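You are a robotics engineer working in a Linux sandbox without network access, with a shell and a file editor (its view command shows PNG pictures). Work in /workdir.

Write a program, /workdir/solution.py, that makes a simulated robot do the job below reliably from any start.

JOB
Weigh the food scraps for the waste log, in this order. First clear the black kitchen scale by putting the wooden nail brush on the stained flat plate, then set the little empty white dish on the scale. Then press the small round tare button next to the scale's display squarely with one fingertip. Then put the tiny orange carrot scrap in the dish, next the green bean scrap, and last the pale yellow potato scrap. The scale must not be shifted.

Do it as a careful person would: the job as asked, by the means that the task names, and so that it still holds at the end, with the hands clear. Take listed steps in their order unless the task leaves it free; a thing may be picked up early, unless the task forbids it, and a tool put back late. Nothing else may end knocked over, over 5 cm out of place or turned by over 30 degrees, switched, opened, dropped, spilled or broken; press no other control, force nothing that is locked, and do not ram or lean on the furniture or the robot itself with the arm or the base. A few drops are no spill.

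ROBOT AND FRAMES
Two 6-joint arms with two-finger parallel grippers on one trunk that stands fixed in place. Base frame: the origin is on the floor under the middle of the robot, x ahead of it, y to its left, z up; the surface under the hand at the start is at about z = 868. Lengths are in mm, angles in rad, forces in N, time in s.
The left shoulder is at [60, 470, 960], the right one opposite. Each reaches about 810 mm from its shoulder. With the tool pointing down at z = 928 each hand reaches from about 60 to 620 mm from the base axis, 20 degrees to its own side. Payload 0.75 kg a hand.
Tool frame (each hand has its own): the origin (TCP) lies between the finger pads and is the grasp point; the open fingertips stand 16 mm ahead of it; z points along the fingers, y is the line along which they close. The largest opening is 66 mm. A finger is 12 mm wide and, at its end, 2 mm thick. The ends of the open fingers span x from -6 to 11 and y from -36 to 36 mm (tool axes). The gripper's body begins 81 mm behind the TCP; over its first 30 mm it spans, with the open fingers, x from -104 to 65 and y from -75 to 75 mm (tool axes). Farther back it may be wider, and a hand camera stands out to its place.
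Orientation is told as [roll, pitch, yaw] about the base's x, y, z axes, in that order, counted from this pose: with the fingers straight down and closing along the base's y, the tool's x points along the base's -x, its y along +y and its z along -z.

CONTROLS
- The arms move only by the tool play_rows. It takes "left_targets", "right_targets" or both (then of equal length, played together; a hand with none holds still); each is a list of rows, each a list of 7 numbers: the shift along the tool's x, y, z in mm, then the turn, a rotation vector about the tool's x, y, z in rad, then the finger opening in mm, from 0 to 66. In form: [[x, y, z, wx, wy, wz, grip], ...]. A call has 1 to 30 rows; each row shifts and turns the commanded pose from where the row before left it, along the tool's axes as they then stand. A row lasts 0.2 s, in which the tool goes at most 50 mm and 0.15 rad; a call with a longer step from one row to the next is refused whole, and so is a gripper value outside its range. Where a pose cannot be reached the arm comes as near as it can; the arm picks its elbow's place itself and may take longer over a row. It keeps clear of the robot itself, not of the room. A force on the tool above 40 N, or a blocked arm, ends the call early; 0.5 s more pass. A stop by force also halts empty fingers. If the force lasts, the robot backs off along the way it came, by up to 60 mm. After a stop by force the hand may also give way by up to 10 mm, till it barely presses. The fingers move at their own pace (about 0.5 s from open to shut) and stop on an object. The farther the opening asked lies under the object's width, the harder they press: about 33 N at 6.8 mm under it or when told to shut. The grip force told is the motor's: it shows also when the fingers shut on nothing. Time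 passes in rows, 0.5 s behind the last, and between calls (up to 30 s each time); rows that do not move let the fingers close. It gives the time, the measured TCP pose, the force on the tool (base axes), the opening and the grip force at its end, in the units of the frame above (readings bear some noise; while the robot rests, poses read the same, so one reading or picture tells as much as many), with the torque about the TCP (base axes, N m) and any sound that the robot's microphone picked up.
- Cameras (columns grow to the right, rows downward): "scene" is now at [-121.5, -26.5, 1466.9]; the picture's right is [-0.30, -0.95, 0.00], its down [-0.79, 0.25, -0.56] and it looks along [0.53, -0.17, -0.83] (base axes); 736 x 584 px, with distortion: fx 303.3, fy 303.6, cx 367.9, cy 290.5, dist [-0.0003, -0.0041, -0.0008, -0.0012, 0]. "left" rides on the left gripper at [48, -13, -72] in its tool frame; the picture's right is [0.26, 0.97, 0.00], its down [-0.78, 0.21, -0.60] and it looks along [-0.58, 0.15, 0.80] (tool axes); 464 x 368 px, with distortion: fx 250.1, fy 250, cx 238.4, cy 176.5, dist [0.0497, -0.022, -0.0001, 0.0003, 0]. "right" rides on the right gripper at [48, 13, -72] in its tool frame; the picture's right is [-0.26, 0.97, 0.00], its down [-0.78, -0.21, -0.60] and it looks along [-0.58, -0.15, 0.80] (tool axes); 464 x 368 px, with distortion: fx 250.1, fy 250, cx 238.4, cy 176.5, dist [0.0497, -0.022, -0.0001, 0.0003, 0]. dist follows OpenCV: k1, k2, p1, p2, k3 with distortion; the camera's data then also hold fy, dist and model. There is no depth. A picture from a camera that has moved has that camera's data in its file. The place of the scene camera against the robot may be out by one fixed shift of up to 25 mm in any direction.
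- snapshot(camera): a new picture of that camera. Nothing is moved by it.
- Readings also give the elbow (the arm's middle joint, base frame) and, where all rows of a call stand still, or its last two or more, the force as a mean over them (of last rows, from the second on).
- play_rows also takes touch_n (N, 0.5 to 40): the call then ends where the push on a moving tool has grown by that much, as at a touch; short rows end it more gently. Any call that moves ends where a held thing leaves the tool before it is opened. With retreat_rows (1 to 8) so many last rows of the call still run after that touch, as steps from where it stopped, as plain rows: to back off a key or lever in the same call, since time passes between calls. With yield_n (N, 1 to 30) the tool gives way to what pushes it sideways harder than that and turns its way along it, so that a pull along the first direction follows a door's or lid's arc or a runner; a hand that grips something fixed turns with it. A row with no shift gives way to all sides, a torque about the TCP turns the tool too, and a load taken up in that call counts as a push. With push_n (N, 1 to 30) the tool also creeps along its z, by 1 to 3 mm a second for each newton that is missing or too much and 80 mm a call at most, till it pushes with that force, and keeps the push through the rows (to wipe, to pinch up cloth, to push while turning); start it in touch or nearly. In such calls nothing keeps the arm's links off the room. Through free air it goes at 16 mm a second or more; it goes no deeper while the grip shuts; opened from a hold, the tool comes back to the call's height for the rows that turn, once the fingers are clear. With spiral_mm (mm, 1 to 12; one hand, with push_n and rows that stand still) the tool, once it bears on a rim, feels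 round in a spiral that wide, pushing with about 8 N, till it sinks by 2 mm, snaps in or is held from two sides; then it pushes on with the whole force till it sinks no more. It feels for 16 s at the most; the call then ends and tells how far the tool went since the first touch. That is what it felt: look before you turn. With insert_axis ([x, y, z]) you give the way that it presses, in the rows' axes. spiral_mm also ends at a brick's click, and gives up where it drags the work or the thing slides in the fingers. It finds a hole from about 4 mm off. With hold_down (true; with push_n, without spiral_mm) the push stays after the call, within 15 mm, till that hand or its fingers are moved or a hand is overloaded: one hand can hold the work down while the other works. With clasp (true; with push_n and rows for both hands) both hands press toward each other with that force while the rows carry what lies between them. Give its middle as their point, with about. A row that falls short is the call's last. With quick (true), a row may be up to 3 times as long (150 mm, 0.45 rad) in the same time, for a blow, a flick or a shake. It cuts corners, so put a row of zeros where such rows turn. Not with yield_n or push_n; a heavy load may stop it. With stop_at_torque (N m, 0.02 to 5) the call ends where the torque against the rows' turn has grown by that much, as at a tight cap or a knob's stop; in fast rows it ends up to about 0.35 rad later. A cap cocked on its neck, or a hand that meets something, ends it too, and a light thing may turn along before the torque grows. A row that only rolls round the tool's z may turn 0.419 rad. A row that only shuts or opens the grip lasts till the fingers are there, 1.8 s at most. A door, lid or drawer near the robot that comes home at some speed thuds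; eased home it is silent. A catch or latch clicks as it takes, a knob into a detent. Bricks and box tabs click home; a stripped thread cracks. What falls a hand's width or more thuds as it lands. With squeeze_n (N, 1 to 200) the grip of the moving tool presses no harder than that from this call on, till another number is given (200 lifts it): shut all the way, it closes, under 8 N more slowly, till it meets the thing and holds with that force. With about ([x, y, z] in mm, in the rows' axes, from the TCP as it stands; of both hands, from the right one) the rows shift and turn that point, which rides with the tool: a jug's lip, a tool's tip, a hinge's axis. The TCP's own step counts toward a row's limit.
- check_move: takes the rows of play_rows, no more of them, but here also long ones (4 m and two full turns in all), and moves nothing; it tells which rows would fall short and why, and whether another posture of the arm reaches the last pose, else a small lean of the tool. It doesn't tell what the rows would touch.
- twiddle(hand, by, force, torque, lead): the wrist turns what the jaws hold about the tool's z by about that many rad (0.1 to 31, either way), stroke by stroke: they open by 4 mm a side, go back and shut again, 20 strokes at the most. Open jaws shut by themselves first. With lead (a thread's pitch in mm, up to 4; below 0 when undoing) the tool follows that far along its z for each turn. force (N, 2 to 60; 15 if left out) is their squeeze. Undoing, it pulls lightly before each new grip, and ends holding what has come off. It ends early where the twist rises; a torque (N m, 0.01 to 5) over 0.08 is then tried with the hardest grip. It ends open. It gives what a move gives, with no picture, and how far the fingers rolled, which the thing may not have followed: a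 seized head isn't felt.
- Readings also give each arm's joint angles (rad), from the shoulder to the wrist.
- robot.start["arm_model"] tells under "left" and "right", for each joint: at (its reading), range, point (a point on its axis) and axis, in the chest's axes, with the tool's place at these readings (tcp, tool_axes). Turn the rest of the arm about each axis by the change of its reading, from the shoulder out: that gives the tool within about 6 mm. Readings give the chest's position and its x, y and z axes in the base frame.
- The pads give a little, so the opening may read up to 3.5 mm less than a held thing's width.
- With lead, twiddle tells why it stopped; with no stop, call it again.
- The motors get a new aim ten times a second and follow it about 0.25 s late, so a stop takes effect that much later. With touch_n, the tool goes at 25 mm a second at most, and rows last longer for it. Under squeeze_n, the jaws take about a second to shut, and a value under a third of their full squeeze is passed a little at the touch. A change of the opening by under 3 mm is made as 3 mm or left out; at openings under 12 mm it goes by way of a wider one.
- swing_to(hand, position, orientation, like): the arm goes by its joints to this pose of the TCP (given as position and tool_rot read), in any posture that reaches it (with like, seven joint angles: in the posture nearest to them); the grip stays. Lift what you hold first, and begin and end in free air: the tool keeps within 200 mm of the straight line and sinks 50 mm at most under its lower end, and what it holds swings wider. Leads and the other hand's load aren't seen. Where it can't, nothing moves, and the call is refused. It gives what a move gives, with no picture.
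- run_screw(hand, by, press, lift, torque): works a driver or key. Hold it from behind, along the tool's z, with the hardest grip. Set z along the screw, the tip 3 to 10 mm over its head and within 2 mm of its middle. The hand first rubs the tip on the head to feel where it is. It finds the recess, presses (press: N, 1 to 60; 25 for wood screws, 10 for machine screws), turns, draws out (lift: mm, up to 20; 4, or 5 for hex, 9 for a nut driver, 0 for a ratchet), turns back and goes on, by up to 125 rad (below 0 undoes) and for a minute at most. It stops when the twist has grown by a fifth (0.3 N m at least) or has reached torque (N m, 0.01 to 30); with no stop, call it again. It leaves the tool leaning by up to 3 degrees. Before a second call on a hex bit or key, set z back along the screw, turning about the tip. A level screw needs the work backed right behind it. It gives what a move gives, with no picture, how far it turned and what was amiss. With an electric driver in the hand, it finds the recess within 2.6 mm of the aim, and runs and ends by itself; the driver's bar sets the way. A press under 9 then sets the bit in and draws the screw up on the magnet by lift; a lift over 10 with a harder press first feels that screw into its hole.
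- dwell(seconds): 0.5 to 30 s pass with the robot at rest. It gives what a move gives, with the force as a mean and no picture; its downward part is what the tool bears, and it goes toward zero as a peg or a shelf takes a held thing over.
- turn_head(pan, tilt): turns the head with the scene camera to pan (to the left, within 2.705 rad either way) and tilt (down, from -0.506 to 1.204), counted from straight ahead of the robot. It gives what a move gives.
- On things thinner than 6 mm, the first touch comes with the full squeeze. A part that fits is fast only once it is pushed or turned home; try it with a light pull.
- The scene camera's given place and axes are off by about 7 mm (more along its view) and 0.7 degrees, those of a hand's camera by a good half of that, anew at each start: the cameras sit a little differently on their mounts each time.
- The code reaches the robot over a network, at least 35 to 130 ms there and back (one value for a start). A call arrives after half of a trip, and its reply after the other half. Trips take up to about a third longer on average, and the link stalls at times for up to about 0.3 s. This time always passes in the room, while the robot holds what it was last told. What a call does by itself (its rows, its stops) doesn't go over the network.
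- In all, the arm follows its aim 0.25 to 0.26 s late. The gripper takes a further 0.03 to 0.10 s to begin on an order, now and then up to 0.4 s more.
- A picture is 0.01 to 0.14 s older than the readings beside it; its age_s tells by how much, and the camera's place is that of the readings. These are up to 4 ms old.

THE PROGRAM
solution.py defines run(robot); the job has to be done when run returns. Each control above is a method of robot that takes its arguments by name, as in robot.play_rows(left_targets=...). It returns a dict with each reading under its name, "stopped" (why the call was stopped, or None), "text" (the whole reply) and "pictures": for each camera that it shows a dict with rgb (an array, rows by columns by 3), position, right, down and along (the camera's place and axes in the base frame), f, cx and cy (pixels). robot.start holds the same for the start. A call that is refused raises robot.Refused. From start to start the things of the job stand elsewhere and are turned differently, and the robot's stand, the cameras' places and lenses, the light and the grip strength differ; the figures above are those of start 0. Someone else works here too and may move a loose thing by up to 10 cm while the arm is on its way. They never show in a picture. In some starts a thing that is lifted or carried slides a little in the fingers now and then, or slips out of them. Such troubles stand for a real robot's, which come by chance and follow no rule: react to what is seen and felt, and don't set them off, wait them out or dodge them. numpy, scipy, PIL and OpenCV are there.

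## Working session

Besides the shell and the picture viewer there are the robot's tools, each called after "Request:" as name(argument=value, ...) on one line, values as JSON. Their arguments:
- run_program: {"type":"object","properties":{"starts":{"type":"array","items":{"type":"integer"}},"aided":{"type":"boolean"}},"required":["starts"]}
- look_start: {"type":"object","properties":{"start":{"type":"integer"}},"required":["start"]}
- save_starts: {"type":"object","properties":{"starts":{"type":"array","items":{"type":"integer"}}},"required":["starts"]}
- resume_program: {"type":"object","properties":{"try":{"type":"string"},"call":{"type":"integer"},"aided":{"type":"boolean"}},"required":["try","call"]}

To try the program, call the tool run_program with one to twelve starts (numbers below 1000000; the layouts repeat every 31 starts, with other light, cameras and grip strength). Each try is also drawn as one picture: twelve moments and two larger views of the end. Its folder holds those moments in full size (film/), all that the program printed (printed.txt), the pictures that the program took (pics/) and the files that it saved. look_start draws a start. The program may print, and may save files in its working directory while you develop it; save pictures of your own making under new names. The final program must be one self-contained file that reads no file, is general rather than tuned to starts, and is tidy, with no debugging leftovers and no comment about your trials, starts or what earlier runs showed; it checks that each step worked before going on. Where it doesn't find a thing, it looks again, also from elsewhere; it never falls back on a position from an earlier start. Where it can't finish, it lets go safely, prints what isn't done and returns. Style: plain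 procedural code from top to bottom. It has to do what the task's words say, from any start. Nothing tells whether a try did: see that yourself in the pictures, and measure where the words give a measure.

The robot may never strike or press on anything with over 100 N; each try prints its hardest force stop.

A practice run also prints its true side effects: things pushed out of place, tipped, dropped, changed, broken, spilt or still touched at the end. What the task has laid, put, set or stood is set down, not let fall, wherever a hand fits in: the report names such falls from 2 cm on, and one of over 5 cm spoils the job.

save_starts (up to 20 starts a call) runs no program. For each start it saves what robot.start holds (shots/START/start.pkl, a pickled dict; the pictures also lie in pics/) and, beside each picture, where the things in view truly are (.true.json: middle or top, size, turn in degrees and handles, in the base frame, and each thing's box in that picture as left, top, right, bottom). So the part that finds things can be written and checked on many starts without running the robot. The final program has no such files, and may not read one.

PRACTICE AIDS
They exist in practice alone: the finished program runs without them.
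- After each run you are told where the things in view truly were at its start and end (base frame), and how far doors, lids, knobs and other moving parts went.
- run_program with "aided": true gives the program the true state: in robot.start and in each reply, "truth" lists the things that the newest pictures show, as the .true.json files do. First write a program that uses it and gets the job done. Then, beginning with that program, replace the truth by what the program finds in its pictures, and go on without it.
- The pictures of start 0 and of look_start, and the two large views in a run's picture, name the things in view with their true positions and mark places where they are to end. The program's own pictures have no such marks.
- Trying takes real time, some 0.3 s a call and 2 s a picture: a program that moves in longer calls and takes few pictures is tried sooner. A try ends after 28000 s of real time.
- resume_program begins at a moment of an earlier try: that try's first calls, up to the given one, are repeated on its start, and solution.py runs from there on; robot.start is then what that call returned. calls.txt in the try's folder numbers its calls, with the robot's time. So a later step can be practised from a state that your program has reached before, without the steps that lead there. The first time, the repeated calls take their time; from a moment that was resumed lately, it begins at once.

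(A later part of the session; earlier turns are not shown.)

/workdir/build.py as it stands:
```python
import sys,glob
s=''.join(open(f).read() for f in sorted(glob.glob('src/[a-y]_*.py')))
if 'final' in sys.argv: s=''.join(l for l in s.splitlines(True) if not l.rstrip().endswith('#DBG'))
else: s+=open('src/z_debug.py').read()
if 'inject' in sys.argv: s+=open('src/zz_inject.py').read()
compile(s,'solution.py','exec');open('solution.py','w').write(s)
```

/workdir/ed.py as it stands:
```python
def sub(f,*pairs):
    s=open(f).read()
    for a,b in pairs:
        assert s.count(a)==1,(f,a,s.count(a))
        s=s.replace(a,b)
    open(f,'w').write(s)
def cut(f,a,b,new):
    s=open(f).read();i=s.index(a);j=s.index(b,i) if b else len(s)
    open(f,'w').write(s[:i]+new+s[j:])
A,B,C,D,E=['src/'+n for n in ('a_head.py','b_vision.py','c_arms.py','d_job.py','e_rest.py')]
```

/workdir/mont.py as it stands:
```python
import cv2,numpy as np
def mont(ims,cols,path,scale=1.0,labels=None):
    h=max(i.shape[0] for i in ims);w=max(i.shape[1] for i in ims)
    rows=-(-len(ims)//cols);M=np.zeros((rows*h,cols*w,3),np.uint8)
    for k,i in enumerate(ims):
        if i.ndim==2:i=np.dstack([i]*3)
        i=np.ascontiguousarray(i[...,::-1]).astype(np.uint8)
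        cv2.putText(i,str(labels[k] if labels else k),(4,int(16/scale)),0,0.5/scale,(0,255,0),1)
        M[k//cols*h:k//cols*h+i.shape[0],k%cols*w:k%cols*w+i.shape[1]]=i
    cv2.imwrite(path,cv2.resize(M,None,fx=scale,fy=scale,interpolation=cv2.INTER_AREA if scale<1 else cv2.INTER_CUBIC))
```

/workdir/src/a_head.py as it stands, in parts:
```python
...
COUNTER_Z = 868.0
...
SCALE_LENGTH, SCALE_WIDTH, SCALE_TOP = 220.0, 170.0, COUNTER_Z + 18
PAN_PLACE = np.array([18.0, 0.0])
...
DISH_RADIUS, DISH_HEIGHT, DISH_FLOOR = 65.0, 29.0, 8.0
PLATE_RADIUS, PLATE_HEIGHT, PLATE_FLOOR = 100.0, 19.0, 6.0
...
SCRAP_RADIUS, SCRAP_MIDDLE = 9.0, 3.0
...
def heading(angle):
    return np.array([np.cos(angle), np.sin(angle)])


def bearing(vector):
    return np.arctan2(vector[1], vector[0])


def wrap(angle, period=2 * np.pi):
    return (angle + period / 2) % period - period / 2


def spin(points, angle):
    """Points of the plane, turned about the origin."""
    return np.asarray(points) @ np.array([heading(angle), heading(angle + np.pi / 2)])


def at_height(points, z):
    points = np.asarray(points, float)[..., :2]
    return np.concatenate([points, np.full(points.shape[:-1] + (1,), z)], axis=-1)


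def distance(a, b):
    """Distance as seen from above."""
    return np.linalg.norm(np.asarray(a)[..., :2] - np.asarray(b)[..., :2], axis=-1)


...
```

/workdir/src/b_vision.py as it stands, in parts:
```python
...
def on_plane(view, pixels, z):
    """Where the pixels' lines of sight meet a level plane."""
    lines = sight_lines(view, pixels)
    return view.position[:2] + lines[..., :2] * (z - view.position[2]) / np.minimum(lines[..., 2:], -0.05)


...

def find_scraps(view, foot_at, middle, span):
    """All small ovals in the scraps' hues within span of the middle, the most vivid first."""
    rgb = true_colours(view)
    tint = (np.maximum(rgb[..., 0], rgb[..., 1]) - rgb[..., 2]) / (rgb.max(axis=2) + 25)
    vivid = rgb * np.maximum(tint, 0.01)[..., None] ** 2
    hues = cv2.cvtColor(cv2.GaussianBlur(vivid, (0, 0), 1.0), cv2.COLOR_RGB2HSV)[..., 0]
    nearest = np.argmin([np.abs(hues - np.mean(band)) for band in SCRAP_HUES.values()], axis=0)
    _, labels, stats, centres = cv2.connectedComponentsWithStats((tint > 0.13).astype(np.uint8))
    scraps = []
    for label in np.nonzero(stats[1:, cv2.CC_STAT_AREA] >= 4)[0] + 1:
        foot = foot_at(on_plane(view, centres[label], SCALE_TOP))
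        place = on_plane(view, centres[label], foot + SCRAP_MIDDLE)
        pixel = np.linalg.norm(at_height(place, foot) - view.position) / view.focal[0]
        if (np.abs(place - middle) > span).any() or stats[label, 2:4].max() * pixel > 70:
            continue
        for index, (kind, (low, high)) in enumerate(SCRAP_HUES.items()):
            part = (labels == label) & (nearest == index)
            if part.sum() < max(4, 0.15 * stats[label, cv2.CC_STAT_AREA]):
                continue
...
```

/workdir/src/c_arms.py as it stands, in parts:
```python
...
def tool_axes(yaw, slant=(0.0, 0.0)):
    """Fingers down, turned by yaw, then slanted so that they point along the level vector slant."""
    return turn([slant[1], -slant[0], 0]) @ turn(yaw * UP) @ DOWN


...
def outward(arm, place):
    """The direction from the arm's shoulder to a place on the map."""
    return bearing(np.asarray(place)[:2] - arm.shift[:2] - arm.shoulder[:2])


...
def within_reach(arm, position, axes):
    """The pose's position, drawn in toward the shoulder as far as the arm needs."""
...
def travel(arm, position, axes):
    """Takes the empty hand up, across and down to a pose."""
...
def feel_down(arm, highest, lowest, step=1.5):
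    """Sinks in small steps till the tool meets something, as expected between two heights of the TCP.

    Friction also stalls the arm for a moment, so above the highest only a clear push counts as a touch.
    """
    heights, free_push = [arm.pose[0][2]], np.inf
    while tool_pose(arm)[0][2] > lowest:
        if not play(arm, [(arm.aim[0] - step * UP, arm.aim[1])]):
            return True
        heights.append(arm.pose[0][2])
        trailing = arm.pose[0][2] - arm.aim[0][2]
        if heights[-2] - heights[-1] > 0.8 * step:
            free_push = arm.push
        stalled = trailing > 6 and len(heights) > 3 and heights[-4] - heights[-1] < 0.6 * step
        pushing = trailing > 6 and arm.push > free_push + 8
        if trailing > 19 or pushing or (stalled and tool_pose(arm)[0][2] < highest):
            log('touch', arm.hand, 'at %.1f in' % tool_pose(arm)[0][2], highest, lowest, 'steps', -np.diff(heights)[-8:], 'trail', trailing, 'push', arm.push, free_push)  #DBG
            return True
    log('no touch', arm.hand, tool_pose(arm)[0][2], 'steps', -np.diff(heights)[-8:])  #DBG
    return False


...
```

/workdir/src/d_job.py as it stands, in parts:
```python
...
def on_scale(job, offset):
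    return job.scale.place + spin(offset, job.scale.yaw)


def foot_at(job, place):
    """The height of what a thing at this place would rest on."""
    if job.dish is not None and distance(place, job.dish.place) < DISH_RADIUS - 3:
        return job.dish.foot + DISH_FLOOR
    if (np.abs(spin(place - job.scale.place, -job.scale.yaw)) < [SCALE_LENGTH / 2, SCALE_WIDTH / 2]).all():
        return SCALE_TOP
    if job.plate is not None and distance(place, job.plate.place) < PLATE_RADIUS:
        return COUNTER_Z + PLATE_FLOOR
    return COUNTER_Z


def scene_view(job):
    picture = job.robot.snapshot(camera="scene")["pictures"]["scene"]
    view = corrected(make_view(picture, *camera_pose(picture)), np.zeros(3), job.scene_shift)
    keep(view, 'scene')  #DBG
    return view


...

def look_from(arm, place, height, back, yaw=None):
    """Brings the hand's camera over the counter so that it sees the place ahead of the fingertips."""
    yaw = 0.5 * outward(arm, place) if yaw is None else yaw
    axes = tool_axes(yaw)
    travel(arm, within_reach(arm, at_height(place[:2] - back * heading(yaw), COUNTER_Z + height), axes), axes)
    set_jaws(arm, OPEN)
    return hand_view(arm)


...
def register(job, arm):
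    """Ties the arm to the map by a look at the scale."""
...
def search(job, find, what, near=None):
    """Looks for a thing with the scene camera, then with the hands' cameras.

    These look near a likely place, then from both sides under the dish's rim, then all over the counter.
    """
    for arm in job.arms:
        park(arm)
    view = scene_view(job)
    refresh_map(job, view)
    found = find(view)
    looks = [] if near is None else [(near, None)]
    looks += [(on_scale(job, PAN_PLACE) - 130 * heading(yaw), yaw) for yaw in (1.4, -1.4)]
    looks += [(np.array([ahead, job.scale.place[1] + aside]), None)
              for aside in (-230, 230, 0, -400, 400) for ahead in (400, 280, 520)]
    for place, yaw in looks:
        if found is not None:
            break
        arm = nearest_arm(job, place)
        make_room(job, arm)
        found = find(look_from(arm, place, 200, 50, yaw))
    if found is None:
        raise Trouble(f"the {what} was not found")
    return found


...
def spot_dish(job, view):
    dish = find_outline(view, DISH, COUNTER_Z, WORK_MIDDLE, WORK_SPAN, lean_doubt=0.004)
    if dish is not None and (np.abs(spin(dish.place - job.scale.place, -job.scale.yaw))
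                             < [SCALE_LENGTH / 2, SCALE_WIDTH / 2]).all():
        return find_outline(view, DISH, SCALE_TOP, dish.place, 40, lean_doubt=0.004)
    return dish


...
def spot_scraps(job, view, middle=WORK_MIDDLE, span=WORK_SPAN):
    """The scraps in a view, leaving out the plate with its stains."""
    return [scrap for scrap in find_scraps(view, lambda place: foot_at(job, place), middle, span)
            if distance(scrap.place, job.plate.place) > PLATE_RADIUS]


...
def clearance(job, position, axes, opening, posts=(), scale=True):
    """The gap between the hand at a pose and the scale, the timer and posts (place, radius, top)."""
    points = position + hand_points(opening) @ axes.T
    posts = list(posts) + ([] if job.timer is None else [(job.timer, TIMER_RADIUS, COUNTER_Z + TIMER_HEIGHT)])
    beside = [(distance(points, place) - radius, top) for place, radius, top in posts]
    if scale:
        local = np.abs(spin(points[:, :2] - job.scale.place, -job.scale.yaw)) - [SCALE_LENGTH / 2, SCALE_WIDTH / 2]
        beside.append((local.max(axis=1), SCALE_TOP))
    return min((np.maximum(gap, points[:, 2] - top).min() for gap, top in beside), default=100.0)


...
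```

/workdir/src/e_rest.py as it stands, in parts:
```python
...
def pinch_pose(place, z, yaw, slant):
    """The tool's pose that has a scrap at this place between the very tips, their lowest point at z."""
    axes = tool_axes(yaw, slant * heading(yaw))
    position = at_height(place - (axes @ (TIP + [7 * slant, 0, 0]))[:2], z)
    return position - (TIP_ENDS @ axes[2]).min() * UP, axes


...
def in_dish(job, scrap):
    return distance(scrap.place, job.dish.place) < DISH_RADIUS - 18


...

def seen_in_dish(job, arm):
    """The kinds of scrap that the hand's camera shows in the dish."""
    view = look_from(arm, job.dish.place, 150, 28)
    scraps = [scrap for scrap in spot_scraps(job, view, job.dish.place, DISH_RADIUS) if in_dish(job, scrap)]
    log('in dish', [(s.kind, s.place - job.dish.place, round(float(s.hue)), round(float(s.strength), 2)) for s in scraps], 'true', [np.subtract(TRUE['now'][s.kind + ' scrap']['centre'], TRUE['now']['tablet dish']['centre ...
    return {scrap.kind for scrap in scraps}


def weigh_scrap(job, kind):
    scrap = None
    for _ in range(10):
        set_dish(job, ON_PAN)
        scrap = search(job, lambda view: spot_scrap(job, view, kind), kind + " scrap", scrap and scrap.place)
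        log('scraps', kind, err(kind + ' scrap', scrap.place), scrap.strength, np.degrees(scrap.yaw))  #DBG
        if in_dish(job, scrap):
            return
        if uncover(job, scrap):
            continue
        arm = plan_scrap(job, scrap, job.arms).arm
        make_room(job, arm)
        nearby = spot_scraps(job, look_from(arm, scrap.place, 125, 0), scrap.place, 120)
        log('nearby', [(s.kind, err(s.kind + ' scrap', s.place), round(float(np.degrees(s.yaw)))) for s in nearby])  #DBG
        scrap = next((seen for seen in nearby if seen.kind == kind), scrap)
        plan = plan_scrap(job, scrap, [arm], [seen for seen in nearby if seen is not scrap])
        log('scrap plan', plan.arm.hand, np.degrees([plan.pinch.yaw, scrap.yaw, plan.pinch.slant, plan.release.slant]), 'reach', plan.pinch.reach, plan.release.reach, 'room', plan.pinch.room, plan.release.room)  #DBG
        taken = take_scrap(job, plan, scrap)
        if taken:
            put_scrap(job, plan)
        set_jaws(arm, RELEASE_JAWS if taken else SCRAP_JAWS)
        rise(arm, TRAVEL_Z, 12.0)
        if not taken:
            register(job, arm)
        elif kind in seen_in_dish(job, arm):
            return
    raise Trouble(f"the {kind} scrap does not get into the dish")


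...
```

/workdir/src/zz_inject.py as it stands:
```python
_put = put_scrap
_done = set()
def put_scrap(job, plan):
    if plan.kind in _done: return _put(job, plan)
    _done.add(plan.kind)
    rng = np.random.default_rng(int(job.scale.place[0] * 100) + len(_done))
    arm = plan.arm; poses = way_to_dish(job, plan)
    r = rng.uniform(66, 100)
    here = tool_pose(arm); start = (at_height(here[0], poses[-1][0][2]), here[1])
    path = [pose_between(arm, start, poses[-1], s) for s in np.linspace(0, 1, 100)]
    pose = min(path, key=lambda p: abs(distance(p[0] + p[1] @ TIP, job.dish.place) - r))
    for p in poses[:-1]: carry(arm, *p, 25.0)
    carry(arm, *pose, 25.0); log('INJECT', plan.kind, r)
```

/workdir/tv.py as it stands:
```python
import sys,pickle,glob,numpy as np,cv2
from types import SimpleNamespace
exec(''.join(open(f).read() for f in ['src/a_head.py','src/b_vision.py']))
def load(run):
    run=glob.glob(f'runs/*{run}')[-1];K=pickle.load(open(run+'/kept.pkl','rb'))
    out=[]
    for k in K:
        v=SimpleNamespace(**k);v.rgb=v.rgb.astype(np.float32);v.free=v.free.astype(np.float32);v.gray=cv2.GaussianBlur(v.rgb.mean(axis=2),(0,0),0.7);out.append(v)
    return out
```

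```bash
cd /workdir && python3 brief.py 016; grep -v '^2' runs/016_start15/log.txt | sed -n '/text 28/,$p' | grep -vE "moved (right|left) (park|rise|travel)" | cut -c1-210 | head -60; tail -1 runs/016_start15/log.txt;  tail -1 runs/016_start10/log.txt
```

```text
016_start10 BP left [-90.2 40. ] | bg 35.20 | DP left | carried t3 | set t0 | #98 heard: click | text 28.00 | SP r sl0./20. room 50.25 | zf -5.17 | off [-1. 0.5] [-0.7 0.5] | pinch 8.80 | INJECT carrot 73.85 | SP r sl20./20. room 13.89 | zf -7.73 | off [-5.3 -0.3] [-6.7 0.5] | zf 11.72 | off [ 6. -2.4] [ 5.6 -2. ] | zf -0.20 | off [-0.9 -1.9] [-0.8 -2.1] | pinch 0.00 | SP r sl-10./20. room 5.14 | zf -2.64 | off [0.6 2.3] [0.5 2. ] | pinch 6.20 | #239 SLIP z901.5 | SP r sl-10./20. room 5.99 | zf -0.00 | off [1.2 1.8] [1.5 2.2] | pinch 9.60 | SP r sl0./10. room 13.56 | zf -1.45 | off [-0.9 -0.1] [-0.9 -0. ] | pinch 9.80 | INJECT bean 89.88

016_start15 BP right [75.1 35. ] | bg 35.10 | DP left | carried t3 | set t0 | #89 heard: click | text 28.50 | SP r sl0./10. room 50.00 | zf -3.32 | off [-0.1 1.1] [-0.6 1.2] | pinch 9.60 | INJECT carrot 96.64 | SP r sl-10./10. room -10.73 | #140 scrap seen 20 None | SP r sl0./10. room -10.06 | zf -12.00 | off [-3.6 -1. ] [-3.9 -0.3] | zf -8.85 | off [-2.3 -0.2] [-5.4 1.1] | pinch 0.80 | SP r sl0./10. room -10.00 | zf -12.00 | off [-1.1 -0.5] [-1.8 0.3] | pinch 0.00 | SP r sl0./10. room -10.00 | zf -12.00 | off [-0.9 0.6] [-1.7 1.2] | pinch 0.00 | SP r sl0./10. room -10.00 | zf -12.00 | off [-2.6 0.8] [-3.5 1.3] | pinch 0.00 | SP r sl0./10. room -10.00 | zf -12.00 | off [-1.4 0.5] [-2. 1.] | pinch 0.00 | SP r sl0./10. room -10.00 | zf -12.00 | off [-1.1 -0.1] [-1.6 0.6] | pinch 0.00 | SP r sl0./10. room -10.00 | zf -12.00 | off [-2.2 -0.1] [-3.1 0.8] | pinch 0.00 | SP r sl0./10.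 room -10.00 | zf -12.00 | off [ 0.3 -0.3] [-0.4 0.2] | pinch 0.00

016_start18 BP left [-90.4 40. ] | bg 35.10 | DP left | carried t8 | set t0 | #102 heard: click | text 28.50 | SP r sl0./20. room 14.30 | zf -2.38 | off [ 1.1 -0.1] [ 1. -0.5] | pinch 9.80 | INJECT carrot 95.30 | SP r sl10./20. room 8.71 | zf 1.28 | off [2.8 0.5] [3. 0.5] | pinch 8.60 | SP r sl0./10. room 39.00 | zf -1.08 | off [-0.7 0.5] [-0.6 0.6] | pinch 9.40 | INJECT bean 89.54 | SP r sl10./10. room 13.72 | zf -1.21 | off [-2.1 -2.4] [-2.2 -2.5] | pinch 16.00 | SP r sl0./20. room 45.82 | zf 1.50 | off [2. 0.2] [ 2.1 -0. ] | pinch 10.50 | INJECT potato 78.68 | SP r sl-28./20. room 5.84 | zf -4.60 | off [1.9 0.2] [2.1 0.4] | pinch 16.40

016_start19 BP left [-90.1 40. ] | bg 35.30 | DP left | carried t6 | set t0 | #99 heard: click | text 28.50 | SP r sl0./20. room 16.36 | zf -3.26 | off [-2.1 2.9] [-1.8 2.9] | pinch 9.60 | INJECT carrot 98.30 | SP r sl20./20. room 13.28 | zf -0.89 | off [-5.2 0.4] [-5.8 0.2] | zf -0.23 | off [ 0.4 -0.6] [ 0.2 -0.9] | pinch 15.60 | SP r sl0./10. room 15.80 | zf 0.51 | off [0.9 1.6] [1.4 1.5] | pinch 8.60 | INJECT bean 99.58 | SP r sl0./10. room 14.00 | zf 0.31 | off [1.1 0.6] [0.8 0.1] | pinch 9.10 | SP r sl0./20. room 79.01 | zf -0.51 | off [ 1.8 -0.5] [ 2.4 -1. ] | pinch 10.10 | INJECT potato 82.55 | SP r sl28./20. room 15.13 | zf -2.69 | off [-7.4 0.6] [-8.4 0.7] | zf -0.29 | off [-3.4 -2.3] [-4.8 -2.1] | zf 0.30 | off [-6.6 0.3] [-8.2 0.3] | SP r sl28./20. room 15.29 | zf -6.48 | off [-14.1 2.1] [-14.9 2.3] | zf -0.20 | off [-2.2 -2. ] [-3.1 -1.8] | pinch 9.60

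0 #99 148s text 28.50 
1 #102 155s pic 25 scene search 
0 #102 155s dish e[ 3.2 -1.2] 886.00 off pan 4.48 
1 #103 155s pic 26 scene search 
0 #103 155s dish e[ 3.2 -1. ] 886.00 off pan 4.47 
1 #104 155s pic 27 scene search 
0 #104 155s scraps carrot e[2.7 0.7] 0.55 94.38 
1 #106 162s pic 28 right weigh_scrap 
0 #106 162s nearby [('carrot', 'e[-0.4  2.2]', 94), ('bean', 'e[-2.4 -3.1]', 152)] 
0 #106 162s scrap plan right [96.  94.1  0.  10. ] reach 205.19 56.11 room 50.00 5.92 
1 #109 168s pic 29 right straddle_scrap 
0 #109 168s scrap seen 20 (e[0.5 1.5] (16.65 10.85) 25.12 0.67) 
1 #110 170s moved right straddle_scrap [ 257.5 -189.9  917. ] err [-0.3  1.   1.1] [ 0.4 -0.3  0.3] tries 1 
1 #111 170s pic 30 right straddle_scrap 
0 #111 170s scrap seen 0 (e[0.8 1.1] (16.54 11.07) 24.85 0.67) 
1 #112 172s moved right straddle_scrap [ 257.8 -190.3  897. ] err [ 0.7 -0.8 -1.8] [-0.2 -0.  -0.1] tries 1 
0 #119 177s touch right at 887.3 in 892.00 870.00 steps [ 1.2  2.1  2.   1.7  0.9 -0.  -0. ] trail 8.52 push 17.90 5.20 
0 #119 177s z fix -3.32 2.93 
1 #121 178s pic 31 right take_scrap 
0 #121 178s off [-0.1  1.1] [-0.6  1.2] (15.63 10.70) 
0 #122 181s pinch 9.60 
1 #123 181s pic 32 right take_scrap 
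1 #125 186s moved right carry [ 297.9 -112.8  947.2] err [2.4 0.4 0.4] [ 0.3 -0.3  0.2] tries 1 
0 #125 186s INJECT carrot 96.64 
1 #130 196s pic 33 right seen_in_dish 
0 #130 196s in dish [] true [] 
1 #132 201s pic 34 scene search 
0 #132 201s dish e[ 3.2 -1.2] 886.00 off pan 4.52 
1 #133 201s pic 35 scene search 
1 #135 206s pic 36 right search 
0 #135 206s scraps carrot e[ 1.3 -1.5] 0.42 168.10 
1 #137 209s pic 37 right weigh_scrap 
0 #137 209s nearby [] 
0 #137 209s scrap plan right [ 68.4 168.1 -10.   10. ] reach 76.70 55.07 room -10.73 5.92 
1 #140 214s pic 38 right straddle_scrap 
0 #140 214s scrap seen 20 None 
1 #144 220s pic 39 right register 
0 #144 220s adopt right q 0.91 share 0.68 lean [-0.8 -1.1  0. ] shift [-11.9  19.7   2.6] vs truth [-0.3  3.6  2.6] dyaw -15.19 
1 #146 226s pic 40 scene search 
0 #146 226s dish e[ 3.2 -1.2] 886.00 off pan 4.51 
1 #147 226s pic 41 scene search 
1 #149 231s pic 42 right search 
0 #149 231s scraps carrot e[ 1.6 -3.1] 0.33 164.36 
1 #151 234s pic 43 right weigh_scrap 
0 #151 234s nearby [] 
0 #151 234s scrap plan right [ 68.2 164.4   0.   10. ] reach 110.47 56.22 room -10.06 5.92 
1 #154 238s pic 44 right straddle_scrap 
0 #154 238s scrap seen 20 (e[ 1.8 -3. ] (13.31 3.92) 22.80 0.54) 
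1 #155 241s moved right straddle_scrap [309.5 -99.7 917. ] err [ 0.5 -0.   1.8] [ 0.1 -0.2 -0.1] tries 1 
1 #156 241s pic 45 right straddle_scrap 
0 #156 241s scrap seen 0 (e[ 1.4 -2.6] (15.83 5.15) 23.05 0.57) 
1 #157 242s moved right straddle_scrap [309.1 -99.2 897. ] err [ 0.3 -0.   8. ] [ 0.3 -0.3  0.4] tries 1 
0 #160 245s touch right at 904.9 in 892.00 870.00 steps [ 0.1 -0.  -0. ] trail 19.44 push 27.90 inf 
0 #160 245s z fix -12.00 2.55 
1 #162 245s pic 46 right take_scrap 
0 #162 245s off [-3.6 -1. ] [-3.9 -0.3] (14.84 5.21) 
1 #165 249s pic 47 right straddle_scrap 
0 #165 249s scrap seen 20 (e[-0.2 -5.6] (13.08 4.17) 21.90 0.52) 
1 #166 251s moved right straddle_scrap [ 307.5 -102.2  917. ] err [ 2.2 -0.4  0.4] [ 0.1 -0.2 -0.3] tries 1 
1 #167 251s pic 48 right straddle_scrap 
1 #364 557s END {'nail brush': ([594.0, -68.0, 891.0], 0), 'used plate': ([591.0, -65.0, 878.0], 0), 'tablet dish': ([353.0, -44.0, 901.0], 0), 'kitchen scale pan': (None, None), 'kitchen scale tare button': ([246.0, -71.0, 887.0], None), 'carrot scrap': ([318.0, -116.0, 871.0], 16), 'bean scrap': ([356.0, -282.0, 871.0], 14), 'potato scrap': ([408.0, -309.0, 871.0], 11), 'kitchen scale': ([344.0, -39.0, 877.0], 0), 'dial': ([290.0, -352.0, 916.0], None), 'kitchen timer': ([290.0, -352.0, 885.0], 0), 'top bench drawer unit drawer': ([468.0, 200.0, 744.0], None), 'second bench drawer unit drawer': ([468.0, 200.0, 609.0], None), 'fork': ([749.0, -457.0, 890.0], 0), 'red stop button': ([809.0, 287.0, 936.0], None), 'left bench cupboard door': ([269.0, -233.0, 491.0], None)} 
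1 #375 571s END {'nail brush': ([605.0, 39.0, 891.0], 0), 'used plate': ([605.0, 40.0, 878.0], 0), 'tablet dish': ([344.0, 23.0, 901.0], 0), 'kitchen scale pan': (None, None), 'kitchen scale tare button': ([244.0, -33.0, 887.0], None), 'carrot scrap': ([363.0, 27.0, 897.0], 159), 'bean scrap': ([336.0, -25.0, 889.0], 14), 'kitchen scale': ([330.0, 22.0, 877.0], 0), 'dial': ([290.0, -258.0, 916.0], None), 'kitchen timer': ([290.0, -258.0, 885.0], 0), 'top bench drawer unit drawer': ([468.0, 150.0, 744.0], None), 'second bench drawer unit drawer': ([468.0, 150.0, 609.0], None), 'green wash button': ([809.0, 278.0, 936.0], None), 'red stop button': ([809.0, 237.0, 936.0], None), 'belt switch': ([809.0, 335.0, 941.0], None), 'fork': ([840.0, -250.0, 893.0], 4), 'potato scrap': ([363.0, -288.0, 871.0], 11), 'main switch': ([809.0, 396.0, 941.0], None), 'left bench cupboard door': ([269.0, -283.0, 491.0], None), 'slotted spoon': ([780.0, -475.0, 890.0], 0), 'large wooden board': ([855.0, -391.0, 874.0], 0)} 
```

```bash
cd /workdir && python3 - <<'EOF'
from tv import *
from mont import mont
ims=[];lab=[]
K=load('016_start15')
for i in (35,36,44,45,46,49):
    im=K[i].rgb if K[i].cam!='scene' else K[i].rgb[70:438,136:600]
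    ims.append((255*(im/255)**0.7).astype(np.uint8));lab.append(f'15:{i} {K[i].fn}')
K=load('016_start10')
idx=[i for i,k in enumerate(K) if k.fn=='search' and k.cam!='scene'][-18:]
for i in idx[:6]:
    ims.append((255*(K[i].rgb/255)**0.7).astype(np.uint8));lab.append(f'10:{i} {K[i].fn}')
mont(ims,4,'v/a.png',1.0,lab)
EOF
```

```text
(no output)
```

View /workdir/v/a.png

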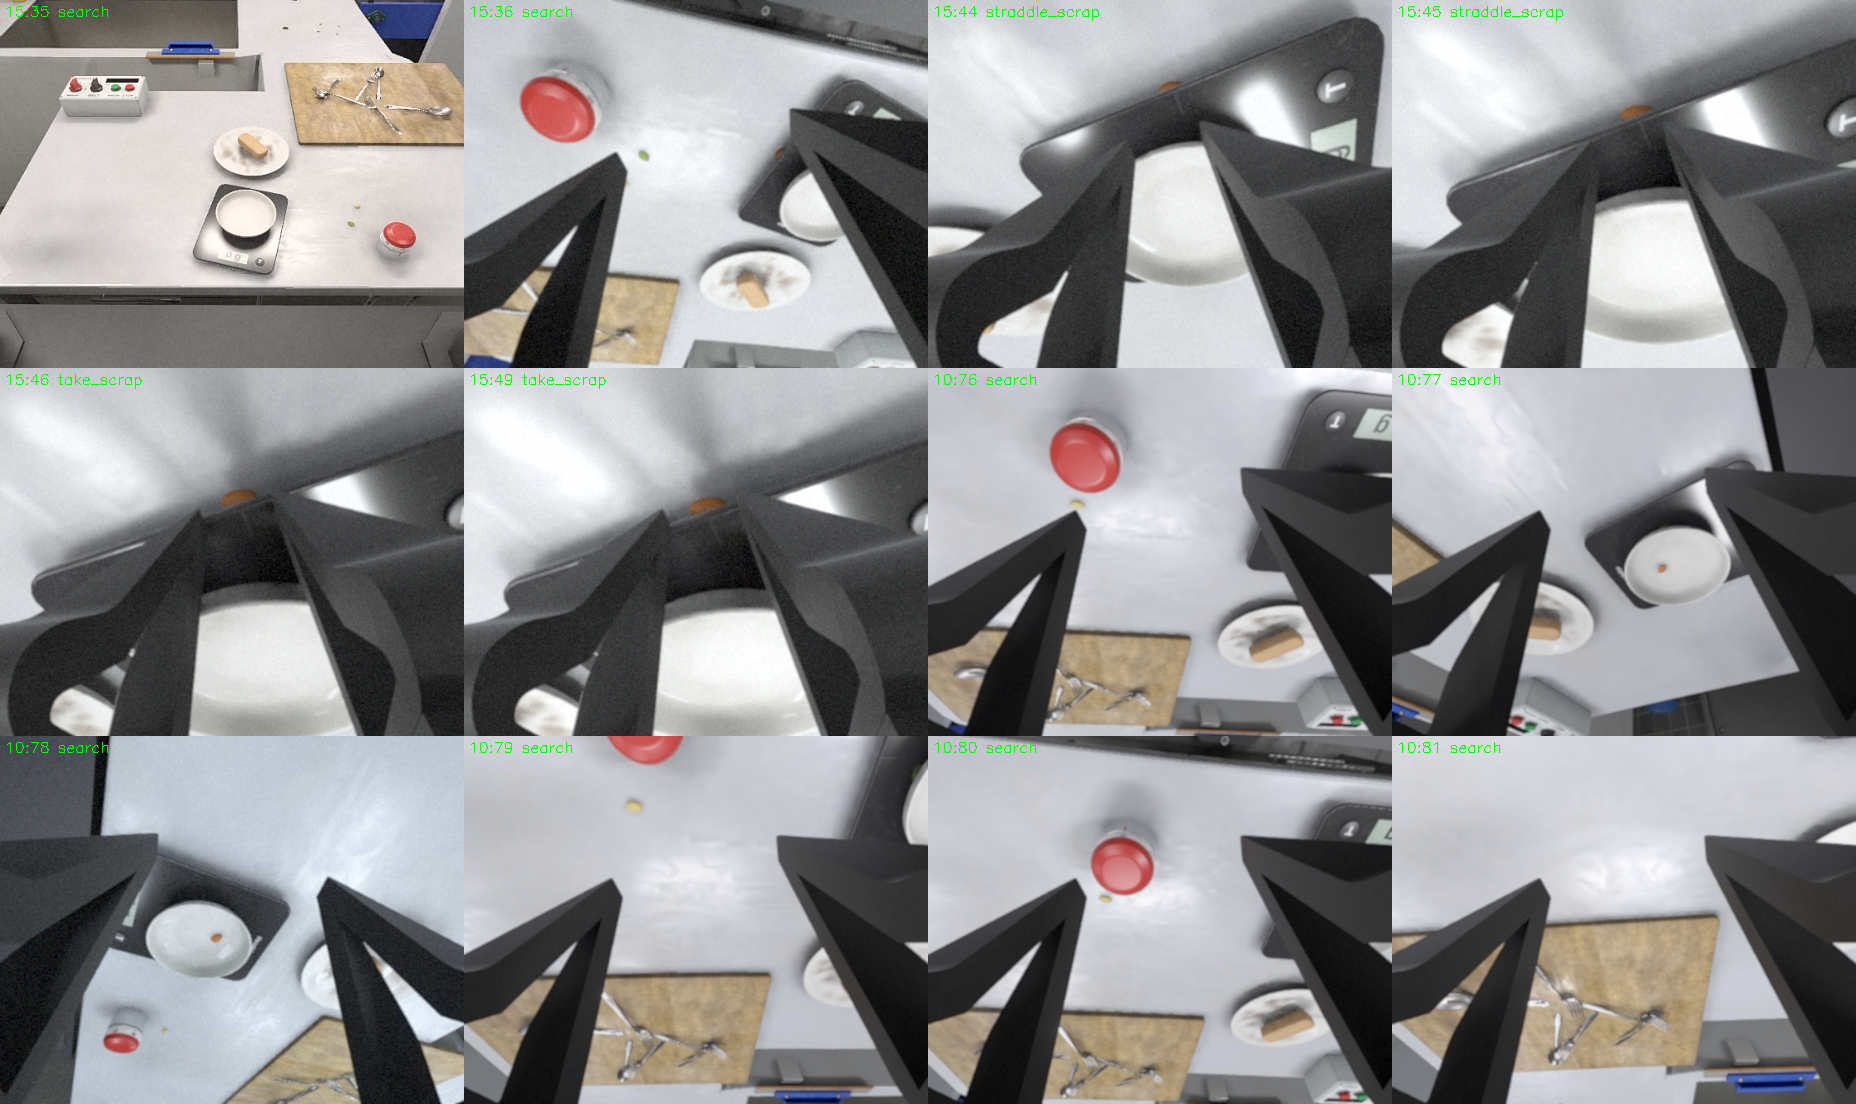

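```bash
cd /workdir && sed -n '/INJECT potato/,$p' runs/016_start19/log.txt | sed -n '/scrap plan/,$p' | grep -vE "moved (right|left) (park|rise|travel)|pic " | cut -c1-170 | sed -n 1,34p; echo; sed -n '/INJECT carrot/,$p' runs/016_start10/log.txt | grep -v '^2' | grep -vE "moved (right|left) (park|rise|travel)|pic " | cut -c1-170 | sed -n 1,24p
```

```text
0 #347 489s scrap plan right [75.9 82.4 28.  20. ] reach 18.83 28.29 room 15.13 6.64 
2 #348 491s play right 3 [432.1 -84.1 990.4] [-0.4  2.6  3. ] [-17.6, -19.4, -8.4] 27.60  
2 #349 495s play right 18 [488.5 -51.9 995.2] [ -0.2   4.2 -19. ] [20.9, 16.2, 3.1] 27.60  
2 #350 496s play right 3 [488.6 -52.9 944.2] [-0.6  5.4  7.4] [2.9, 2.1, 5.5] 27.60  
0 #351 496s scrap seen 20 (e[ 9.  -2.6] (15.63 9.89) 43.67 0.42) 
2 #352 499s play right 8 [503.9 -32.3 914.3] [-1.9  2.3  1.9] [-12.9, -11.7, 0.0] 27.60  
1 #352 499s moved right straddle_scrap [506.8 -25.  916.7] err [ 1.1  3.6 -0.4] [ 0.4 -0.3  0. ] tries 1 
0 #353 499s scrap seen 0 (e[ 8.5 -3.8] (15.03 9.84) 43.74 0.42) 
2 #354 501s play right 5 [504.7 -24.8 896.2] [-1.6  1.3  1.5] [-16.2, -14.7, 0.9] 27.60  
1 #354 501s moved right straddle_scrap [508.6 -17.1 899. ] err [ 0.4  2.2 -1.2] [ 0.  -0.3 -0. ] tries 1 
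2 #355 502s play right 1 [504.7 -24.8 894.7] [-0.7  2.1  3.3] [-3.2, -3.5, 3.6] 27.60  
2 #356 502s play right 1 [504.7 -24.8 893.2] [-0.5  2.7  4.4] [-5.1, -5.3, 3.0] 27.60  
2 #357 503s play right 1 [504.7 -24.8 891.7] [-0.2  3.1  5.4] [-2.8, -3.5, 3.3] 27.60  
2 #358 504s play right 1 [504.7 -24.8 890.2] [-0.   3.4  5.4] [-3.0, -2.3, 4.8] 27.60  
2 #359 505s play right 1 [504.7 -24.8 888.7] [0.2 3.7 4.6] [-3.8, -3.3, 3.5] 27.60  
2 #360 506s play right 1 [504.7 -24.8 887.2] [0.3 3.8 5.5] [-2.8, -3.4, 5.6] 27.60  
2 #361 506s play right 1 [504.7 -24.8 885.7] [0.3 4.1 5.6] [4.0, 2.7, 4.8] 27.60  
2 #362 507s play right 1 [504.7 -24.8 884.2] [-0.2  4.   5.9] [2.8, 2.9, 5.6] 27.60  
2 #363 508s play right 1 [504.7 -24.8 882.7] [-0.1  4.2  6.7] [2.9, 1.6, 5.4] 27.60  
2 #364 509s play right 1 [504.7 -24.8 881.2] [0.1 4.1 7.4] [2.7, 0.7, 7.9] 27.60  
2 #365 510s play right 1 [504.7 -24.8 879.7] [0.4 4.2 8.9] [4.6, 2.2, 9.6] 27.40  
2 #366 511s play right 1 [504.7 -24.8 878.2] [ 0.5  4.2 10.4] [0.6, -0.9, 10.7] 27.10  
0 #366 511s touch right at 888.7 in 894.02 872.02 steps [ 2.3  0.6  1.4  1.2  0.7  0.8 -0.  -0. ] trail 10.40 push 10.70 4.80 
0 #366 511s z fix -2.69 0.11 
2 #367 512s play right 1 [504.7 -24.8 887.6] [-0.7  3.5  1.5] [-18.6, -15.0, -0.9] 27.60  
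0 #368 512s off [-7.4  0.6] [-8.4  0.7] (13.79 8.95) 
2 #369 513s play right 5 [508.2 -21.8 929.2] [ -3.3   2.7 -26.2] [1.3, 0.1, -8.7] 27.60  
2 #370 515s play right 5 [494.2 -61.  980.3] [ -0.2   6.1 -18. ] [18.8, 15.4, -0.6] 27.60  
0 #371 515s scrap seen 20 (e[ 7.7 -4.5] (15.19 9.79) 43.58 0.42) 
2 #372 518s play right 9 [500.4 -33.4 917.1] [-1.5  2.2  2.1] [-15.9, -13.9, 0.1] 27.60  
1 #372 518s moved right straddle_scrap [505.5 -27.  916.7] err [-0.7  4.4 -0.1] [0.1 0.1 0.5] tries 1 
0 #373 518s scrap seen 0 (e[ 7.4 -6. ] (14.66 9.57) 43.79 0.42) 
2 #374 520s play right 5 [499.7 -28.9 891.5] [-0.7  2.8  3.2] [-9.9, -10.6, 2.5] 27.60  
1 #374 520s moved right straddle_scrap [507.5 -19.3 899. ] err [-2.6  1.9 -6.9] [-0.3  0.6  0.2] tries 1 

0 #135 210s INJECT carrot 73.85 
0 #140 217s in dish [] true [] 
0 #142 223s dish e[-1.1 -0.5] 886.00 off pan 5.16 
0 #143 223s scraps carrot e[-1.3  2.2] 0.48 164.64 
0 #145 230s nearby [('carrot', 'e[-3.7 -2.2]', 165)] 
0 #145 230s scrap plan right [ 63.6 165.4  20.   20. ] reach 41.14 33.48 room 13.89 6.64 
0 #148 235s scrap seen 20 (e[-2.7 -6.3] (16.95 11.75) 24.51 0.66) 
1 #149 237s moved right straddle_scrap [438.9 -36.4 935.7] err [ 1.4 -1.7  0.6] [ 0.1  0.2 -0.2] tries 1 
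0 #150 237s scrap seen 0 (e[-3.1 -7.8] (16.52 11.23) 24.47 0.65) 
1 #151 239s moved right straddle_scrap [441.5 -31.8 916.9] err [-0.6 -0.  -4.5] [-0.4  0.1  0.1] tries 1 
0 #154 242s touch right at 911.6 in 911.87 889.87 steps [0.5 0.1 0.2] trail 7.43 push 5.00 inf 
0 #154 242s z fix -7.73 1.10 
0 #156 242s off [-5.3 -0.3] [-6.7  0.5] (14.50 9.46) 
0 #159 246s scrap seen 20 (e[ -6.4 -10.7] (16.01 11.22) 24.41 0.65) 
1 #160 248s moved right straddle_scrap [435.1 -40.9 935.7] err [ 0.1 -2.9 -1.1] [-0.2  0.1 -0.1] tries 1 
0 #161 248s scrap seen 0 (e[ -7.  -12.3] (15.43 10.47) 24.48 0.65) 
1 #162 250s moved right straddle_scrap [437.6 -36.3 916.9] err [-0.5  0.7 -1.7] [-0.2  0.2 -0.1] tries 1 
0 #184 269s touch right at 892.2 in 911.87 889.87 steps [ 1.6  1.4  1.2  1.7  1.7  0.4 -0.  -0. ] trail 12.63 push 11.70 6.00 
0 #184 269s z fix 11.72 -6.62 
0 #186 270s off [ 6.  -2.4] [ 5.6 -2. ] (16.51 10.74) 
0 #189 273s scrap seen 20 (e[-1.5 -4.3] (17.38 12.08) 24.49 0.66) 
1 #190 276s moved right straddle_scrap [440.1 -34.4 935.7] err [-0.  -0.3  0.1] [0.3 0.5 0.1] tries 1 
0 #191 276s scrap seen 0 (e[-1.3 -5.1] (17.13 11.63) 24.36 0.65) 
1 #192 277s moved right straddle_scrap [443.3 -29.  916.9] err [-0.7  0.7 -0.3] [0.1 0.1 0.1] tries 1 
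```

```bash
cd /workdir && cat > /tmp/e6.py <<'EOF'
from ed import *
sub(C,('''        stalled = trailing > 6 and len(heights) > 3 and heights[-4] - heights[-1] < 0.6 * step
''','''        slack = 6 if free_push < np.inf else 12
        stalled = trailing > slack and len(heights) > 3 and heights[-4] - heights[-1] < 0.6 * step
'''))
cut(D,"def foot_at(","def scene_view",'''def beyond_scale(job, places):
    """How far outside the scale's outline places lie; below 0 they are over it."""
    local = spin(np.asarray(places)[..., :2] - job.scale.place, -job.scale.yaw)
    return (np.abs(local) - [SCALE_LENGTH / 2, SCALE_WIDTH / 2]).max(axis=-1)


def foot_at(job, place):
    """The height of what a thing at this place would rest on."""
    if beyond_scale(job, place) < 1:
        return SCALE_TOP
    if job.plate is not None and distance(place, job.plate.place) < PLATE_RADIUS:
        return COUNTER_Z + PLATE_FLOOR
    return COUNTER_Z


''')
sub(D,('''    if dish is not None and (np.abs(spin(dish.place - job.scale.place, -job.scale.yaw))
                             < [SCALE_LENGTH / 2, SCALE_WIDTH / 2]).all():
''','''    if dish is not None and beyond_scale(job, dish.place) < 0:
'''),
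('''        local = np.abs(spin(points[:, :2] - job.scale.place, -job.scale.yaw)) - [SCALE_LENGTH / 2, SCALE_WIDTH / 2]
        beside.append((local.max(axis=1), SCALE_TOP))
''','''        beside.append((beyond_scale(job, points), SCALE_TOP))
'''),
('''    return [scrap for scrap in find_scraps(view, lambda place: foot_at(job, place), middle, span)
''','''    def foot_behind(pixel):
        if distance(on_plane(view, pixel, job.dish.foot + DISH_HEIGHT), job.dish.place) < DISH_RADIUS - 3:
            return job.dish.foot + DISH_FLOOR
        return foot_at(job, on_plane(view, pixel, SCALE_TOP + SCRAP_MIDDLE))

    return [scrap for scrap in find_scraps(view, foot_behind, middle, span)
'''),
('''def look_from(arm, place, height, back, yaw=None):''','''def look_from(arm, place, height, back, yaw=None, slant=0.0):'''),
('''    axes = tool_axes(yaw)
    travel(arm, within_reach(arm, at_height(place[:2] - back''','''    axes = tool_axes(yaw, slant * heading(yaw))
    travel(arm, within_reach(arm, at_height(place[:2] - back'''),
('''    These look near a likely place, then from both sides under the dish's rim, then all over the counter.
''','''    These look near a likely place, then at a slant under the dish's rim, then all over the counter.
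'''),
('''    looks = [] if near is None else [(near, None)]
    looks += [(on_scale(job, PAN_PLACE) - 130 * heading(yaw), yaw) for yaw in (1.4, -1.4)]
    looks += [(np.array([ahead, job.scale.place[1] + aside]), None)
              for aside in (-230, 230, 0, -400, 400) for ahead in (400, 280, 520)]
    for place, yaw in looks:
''','''    sweep = [(np.array([ahead, job.scale.place[1] + aside]), 200, 50)
             for aside in (-230, 230, 0, -400, 400) for ahead in (400, 280, 520)]
    under_rim = [] if job.dish is None else [(job.dish.place - 140 * heading(yaw), 100, 0, yaw, 0.5)
                                             for yaw in (1.4, 0.6, 2.1, -1.4, -0.6, -2.1)]
    for place, *pose in ([] if near is None else [(near, 200, 50)]) + sweep[:1] + under_rim + sweep[1:]:
'''),
("found = find(look_from(arm, place, 200, 50, yaw))","found = find(look_from(arm, place, *pose))"),
("    These look near a likely place, then at a slant under the dish's rim, then all over the counter.","    These look near a likely place, at a slant under the dish's rim, and all over the counter."))
sub(B,("def find_scraps(view, foot_at, middle, span):\n    \"\"\"All small ovals in the scraps' hues within span of the middle, the most vivid first.\"\"\"",
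"def find_scraps(view, foot_behind, middle, span):\n    \"\"\"All small ovals in the scraps' hues within span of the middle, the most vivid first.\n\n    foot_behind gives the height of what a thing seen at a pixel lies on.\n    \"\"\""),
("foot = foot_at(on_plane(view, centres[label], SCALE_TOP))","foot = foot_behind(centres[label])"))
sub(E,("< DISH_RADIUS - 18","< DISH_RADIUS - (10 if scrap.foot > SCALE_TOP else 25)"),
('''        nearby = spot_scraps(job, look_from(arm, scrap.place, 125, 0), scrap.place, 120)
''','''        nearby = scraps_around(job, arm, scrap.place)
'''),
('''def seen_in_dish(''','''def scraps_around(job, arm, place):
    """The scraps near a place as the hand's camera shows them; close by the scale it looks toward that."""
    yaw = None
    if beyond_scale(job, place) < 30:
        register(job, arm)
        yaw = outward(arm, place) + np.clip(wrap(bearing(job.dish.place - place) - outward(arm, place)), -1.6, 1.6)
    return spot_scraps(job, look_from(arm, place, 125, 0, yaw), place, 120)


def seen_in_dish('''))
s=open('src/zz_inject.py').read()
s=s.replace("rng.uniform(66, 100)","rng.uniform(68, 92)")
open('src/zz_inject.py','w').write(s)
EOF
PYTHONPATH=. python3 /tmp/e6.py; python3 build.py inject
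```

```text
(no output)
```

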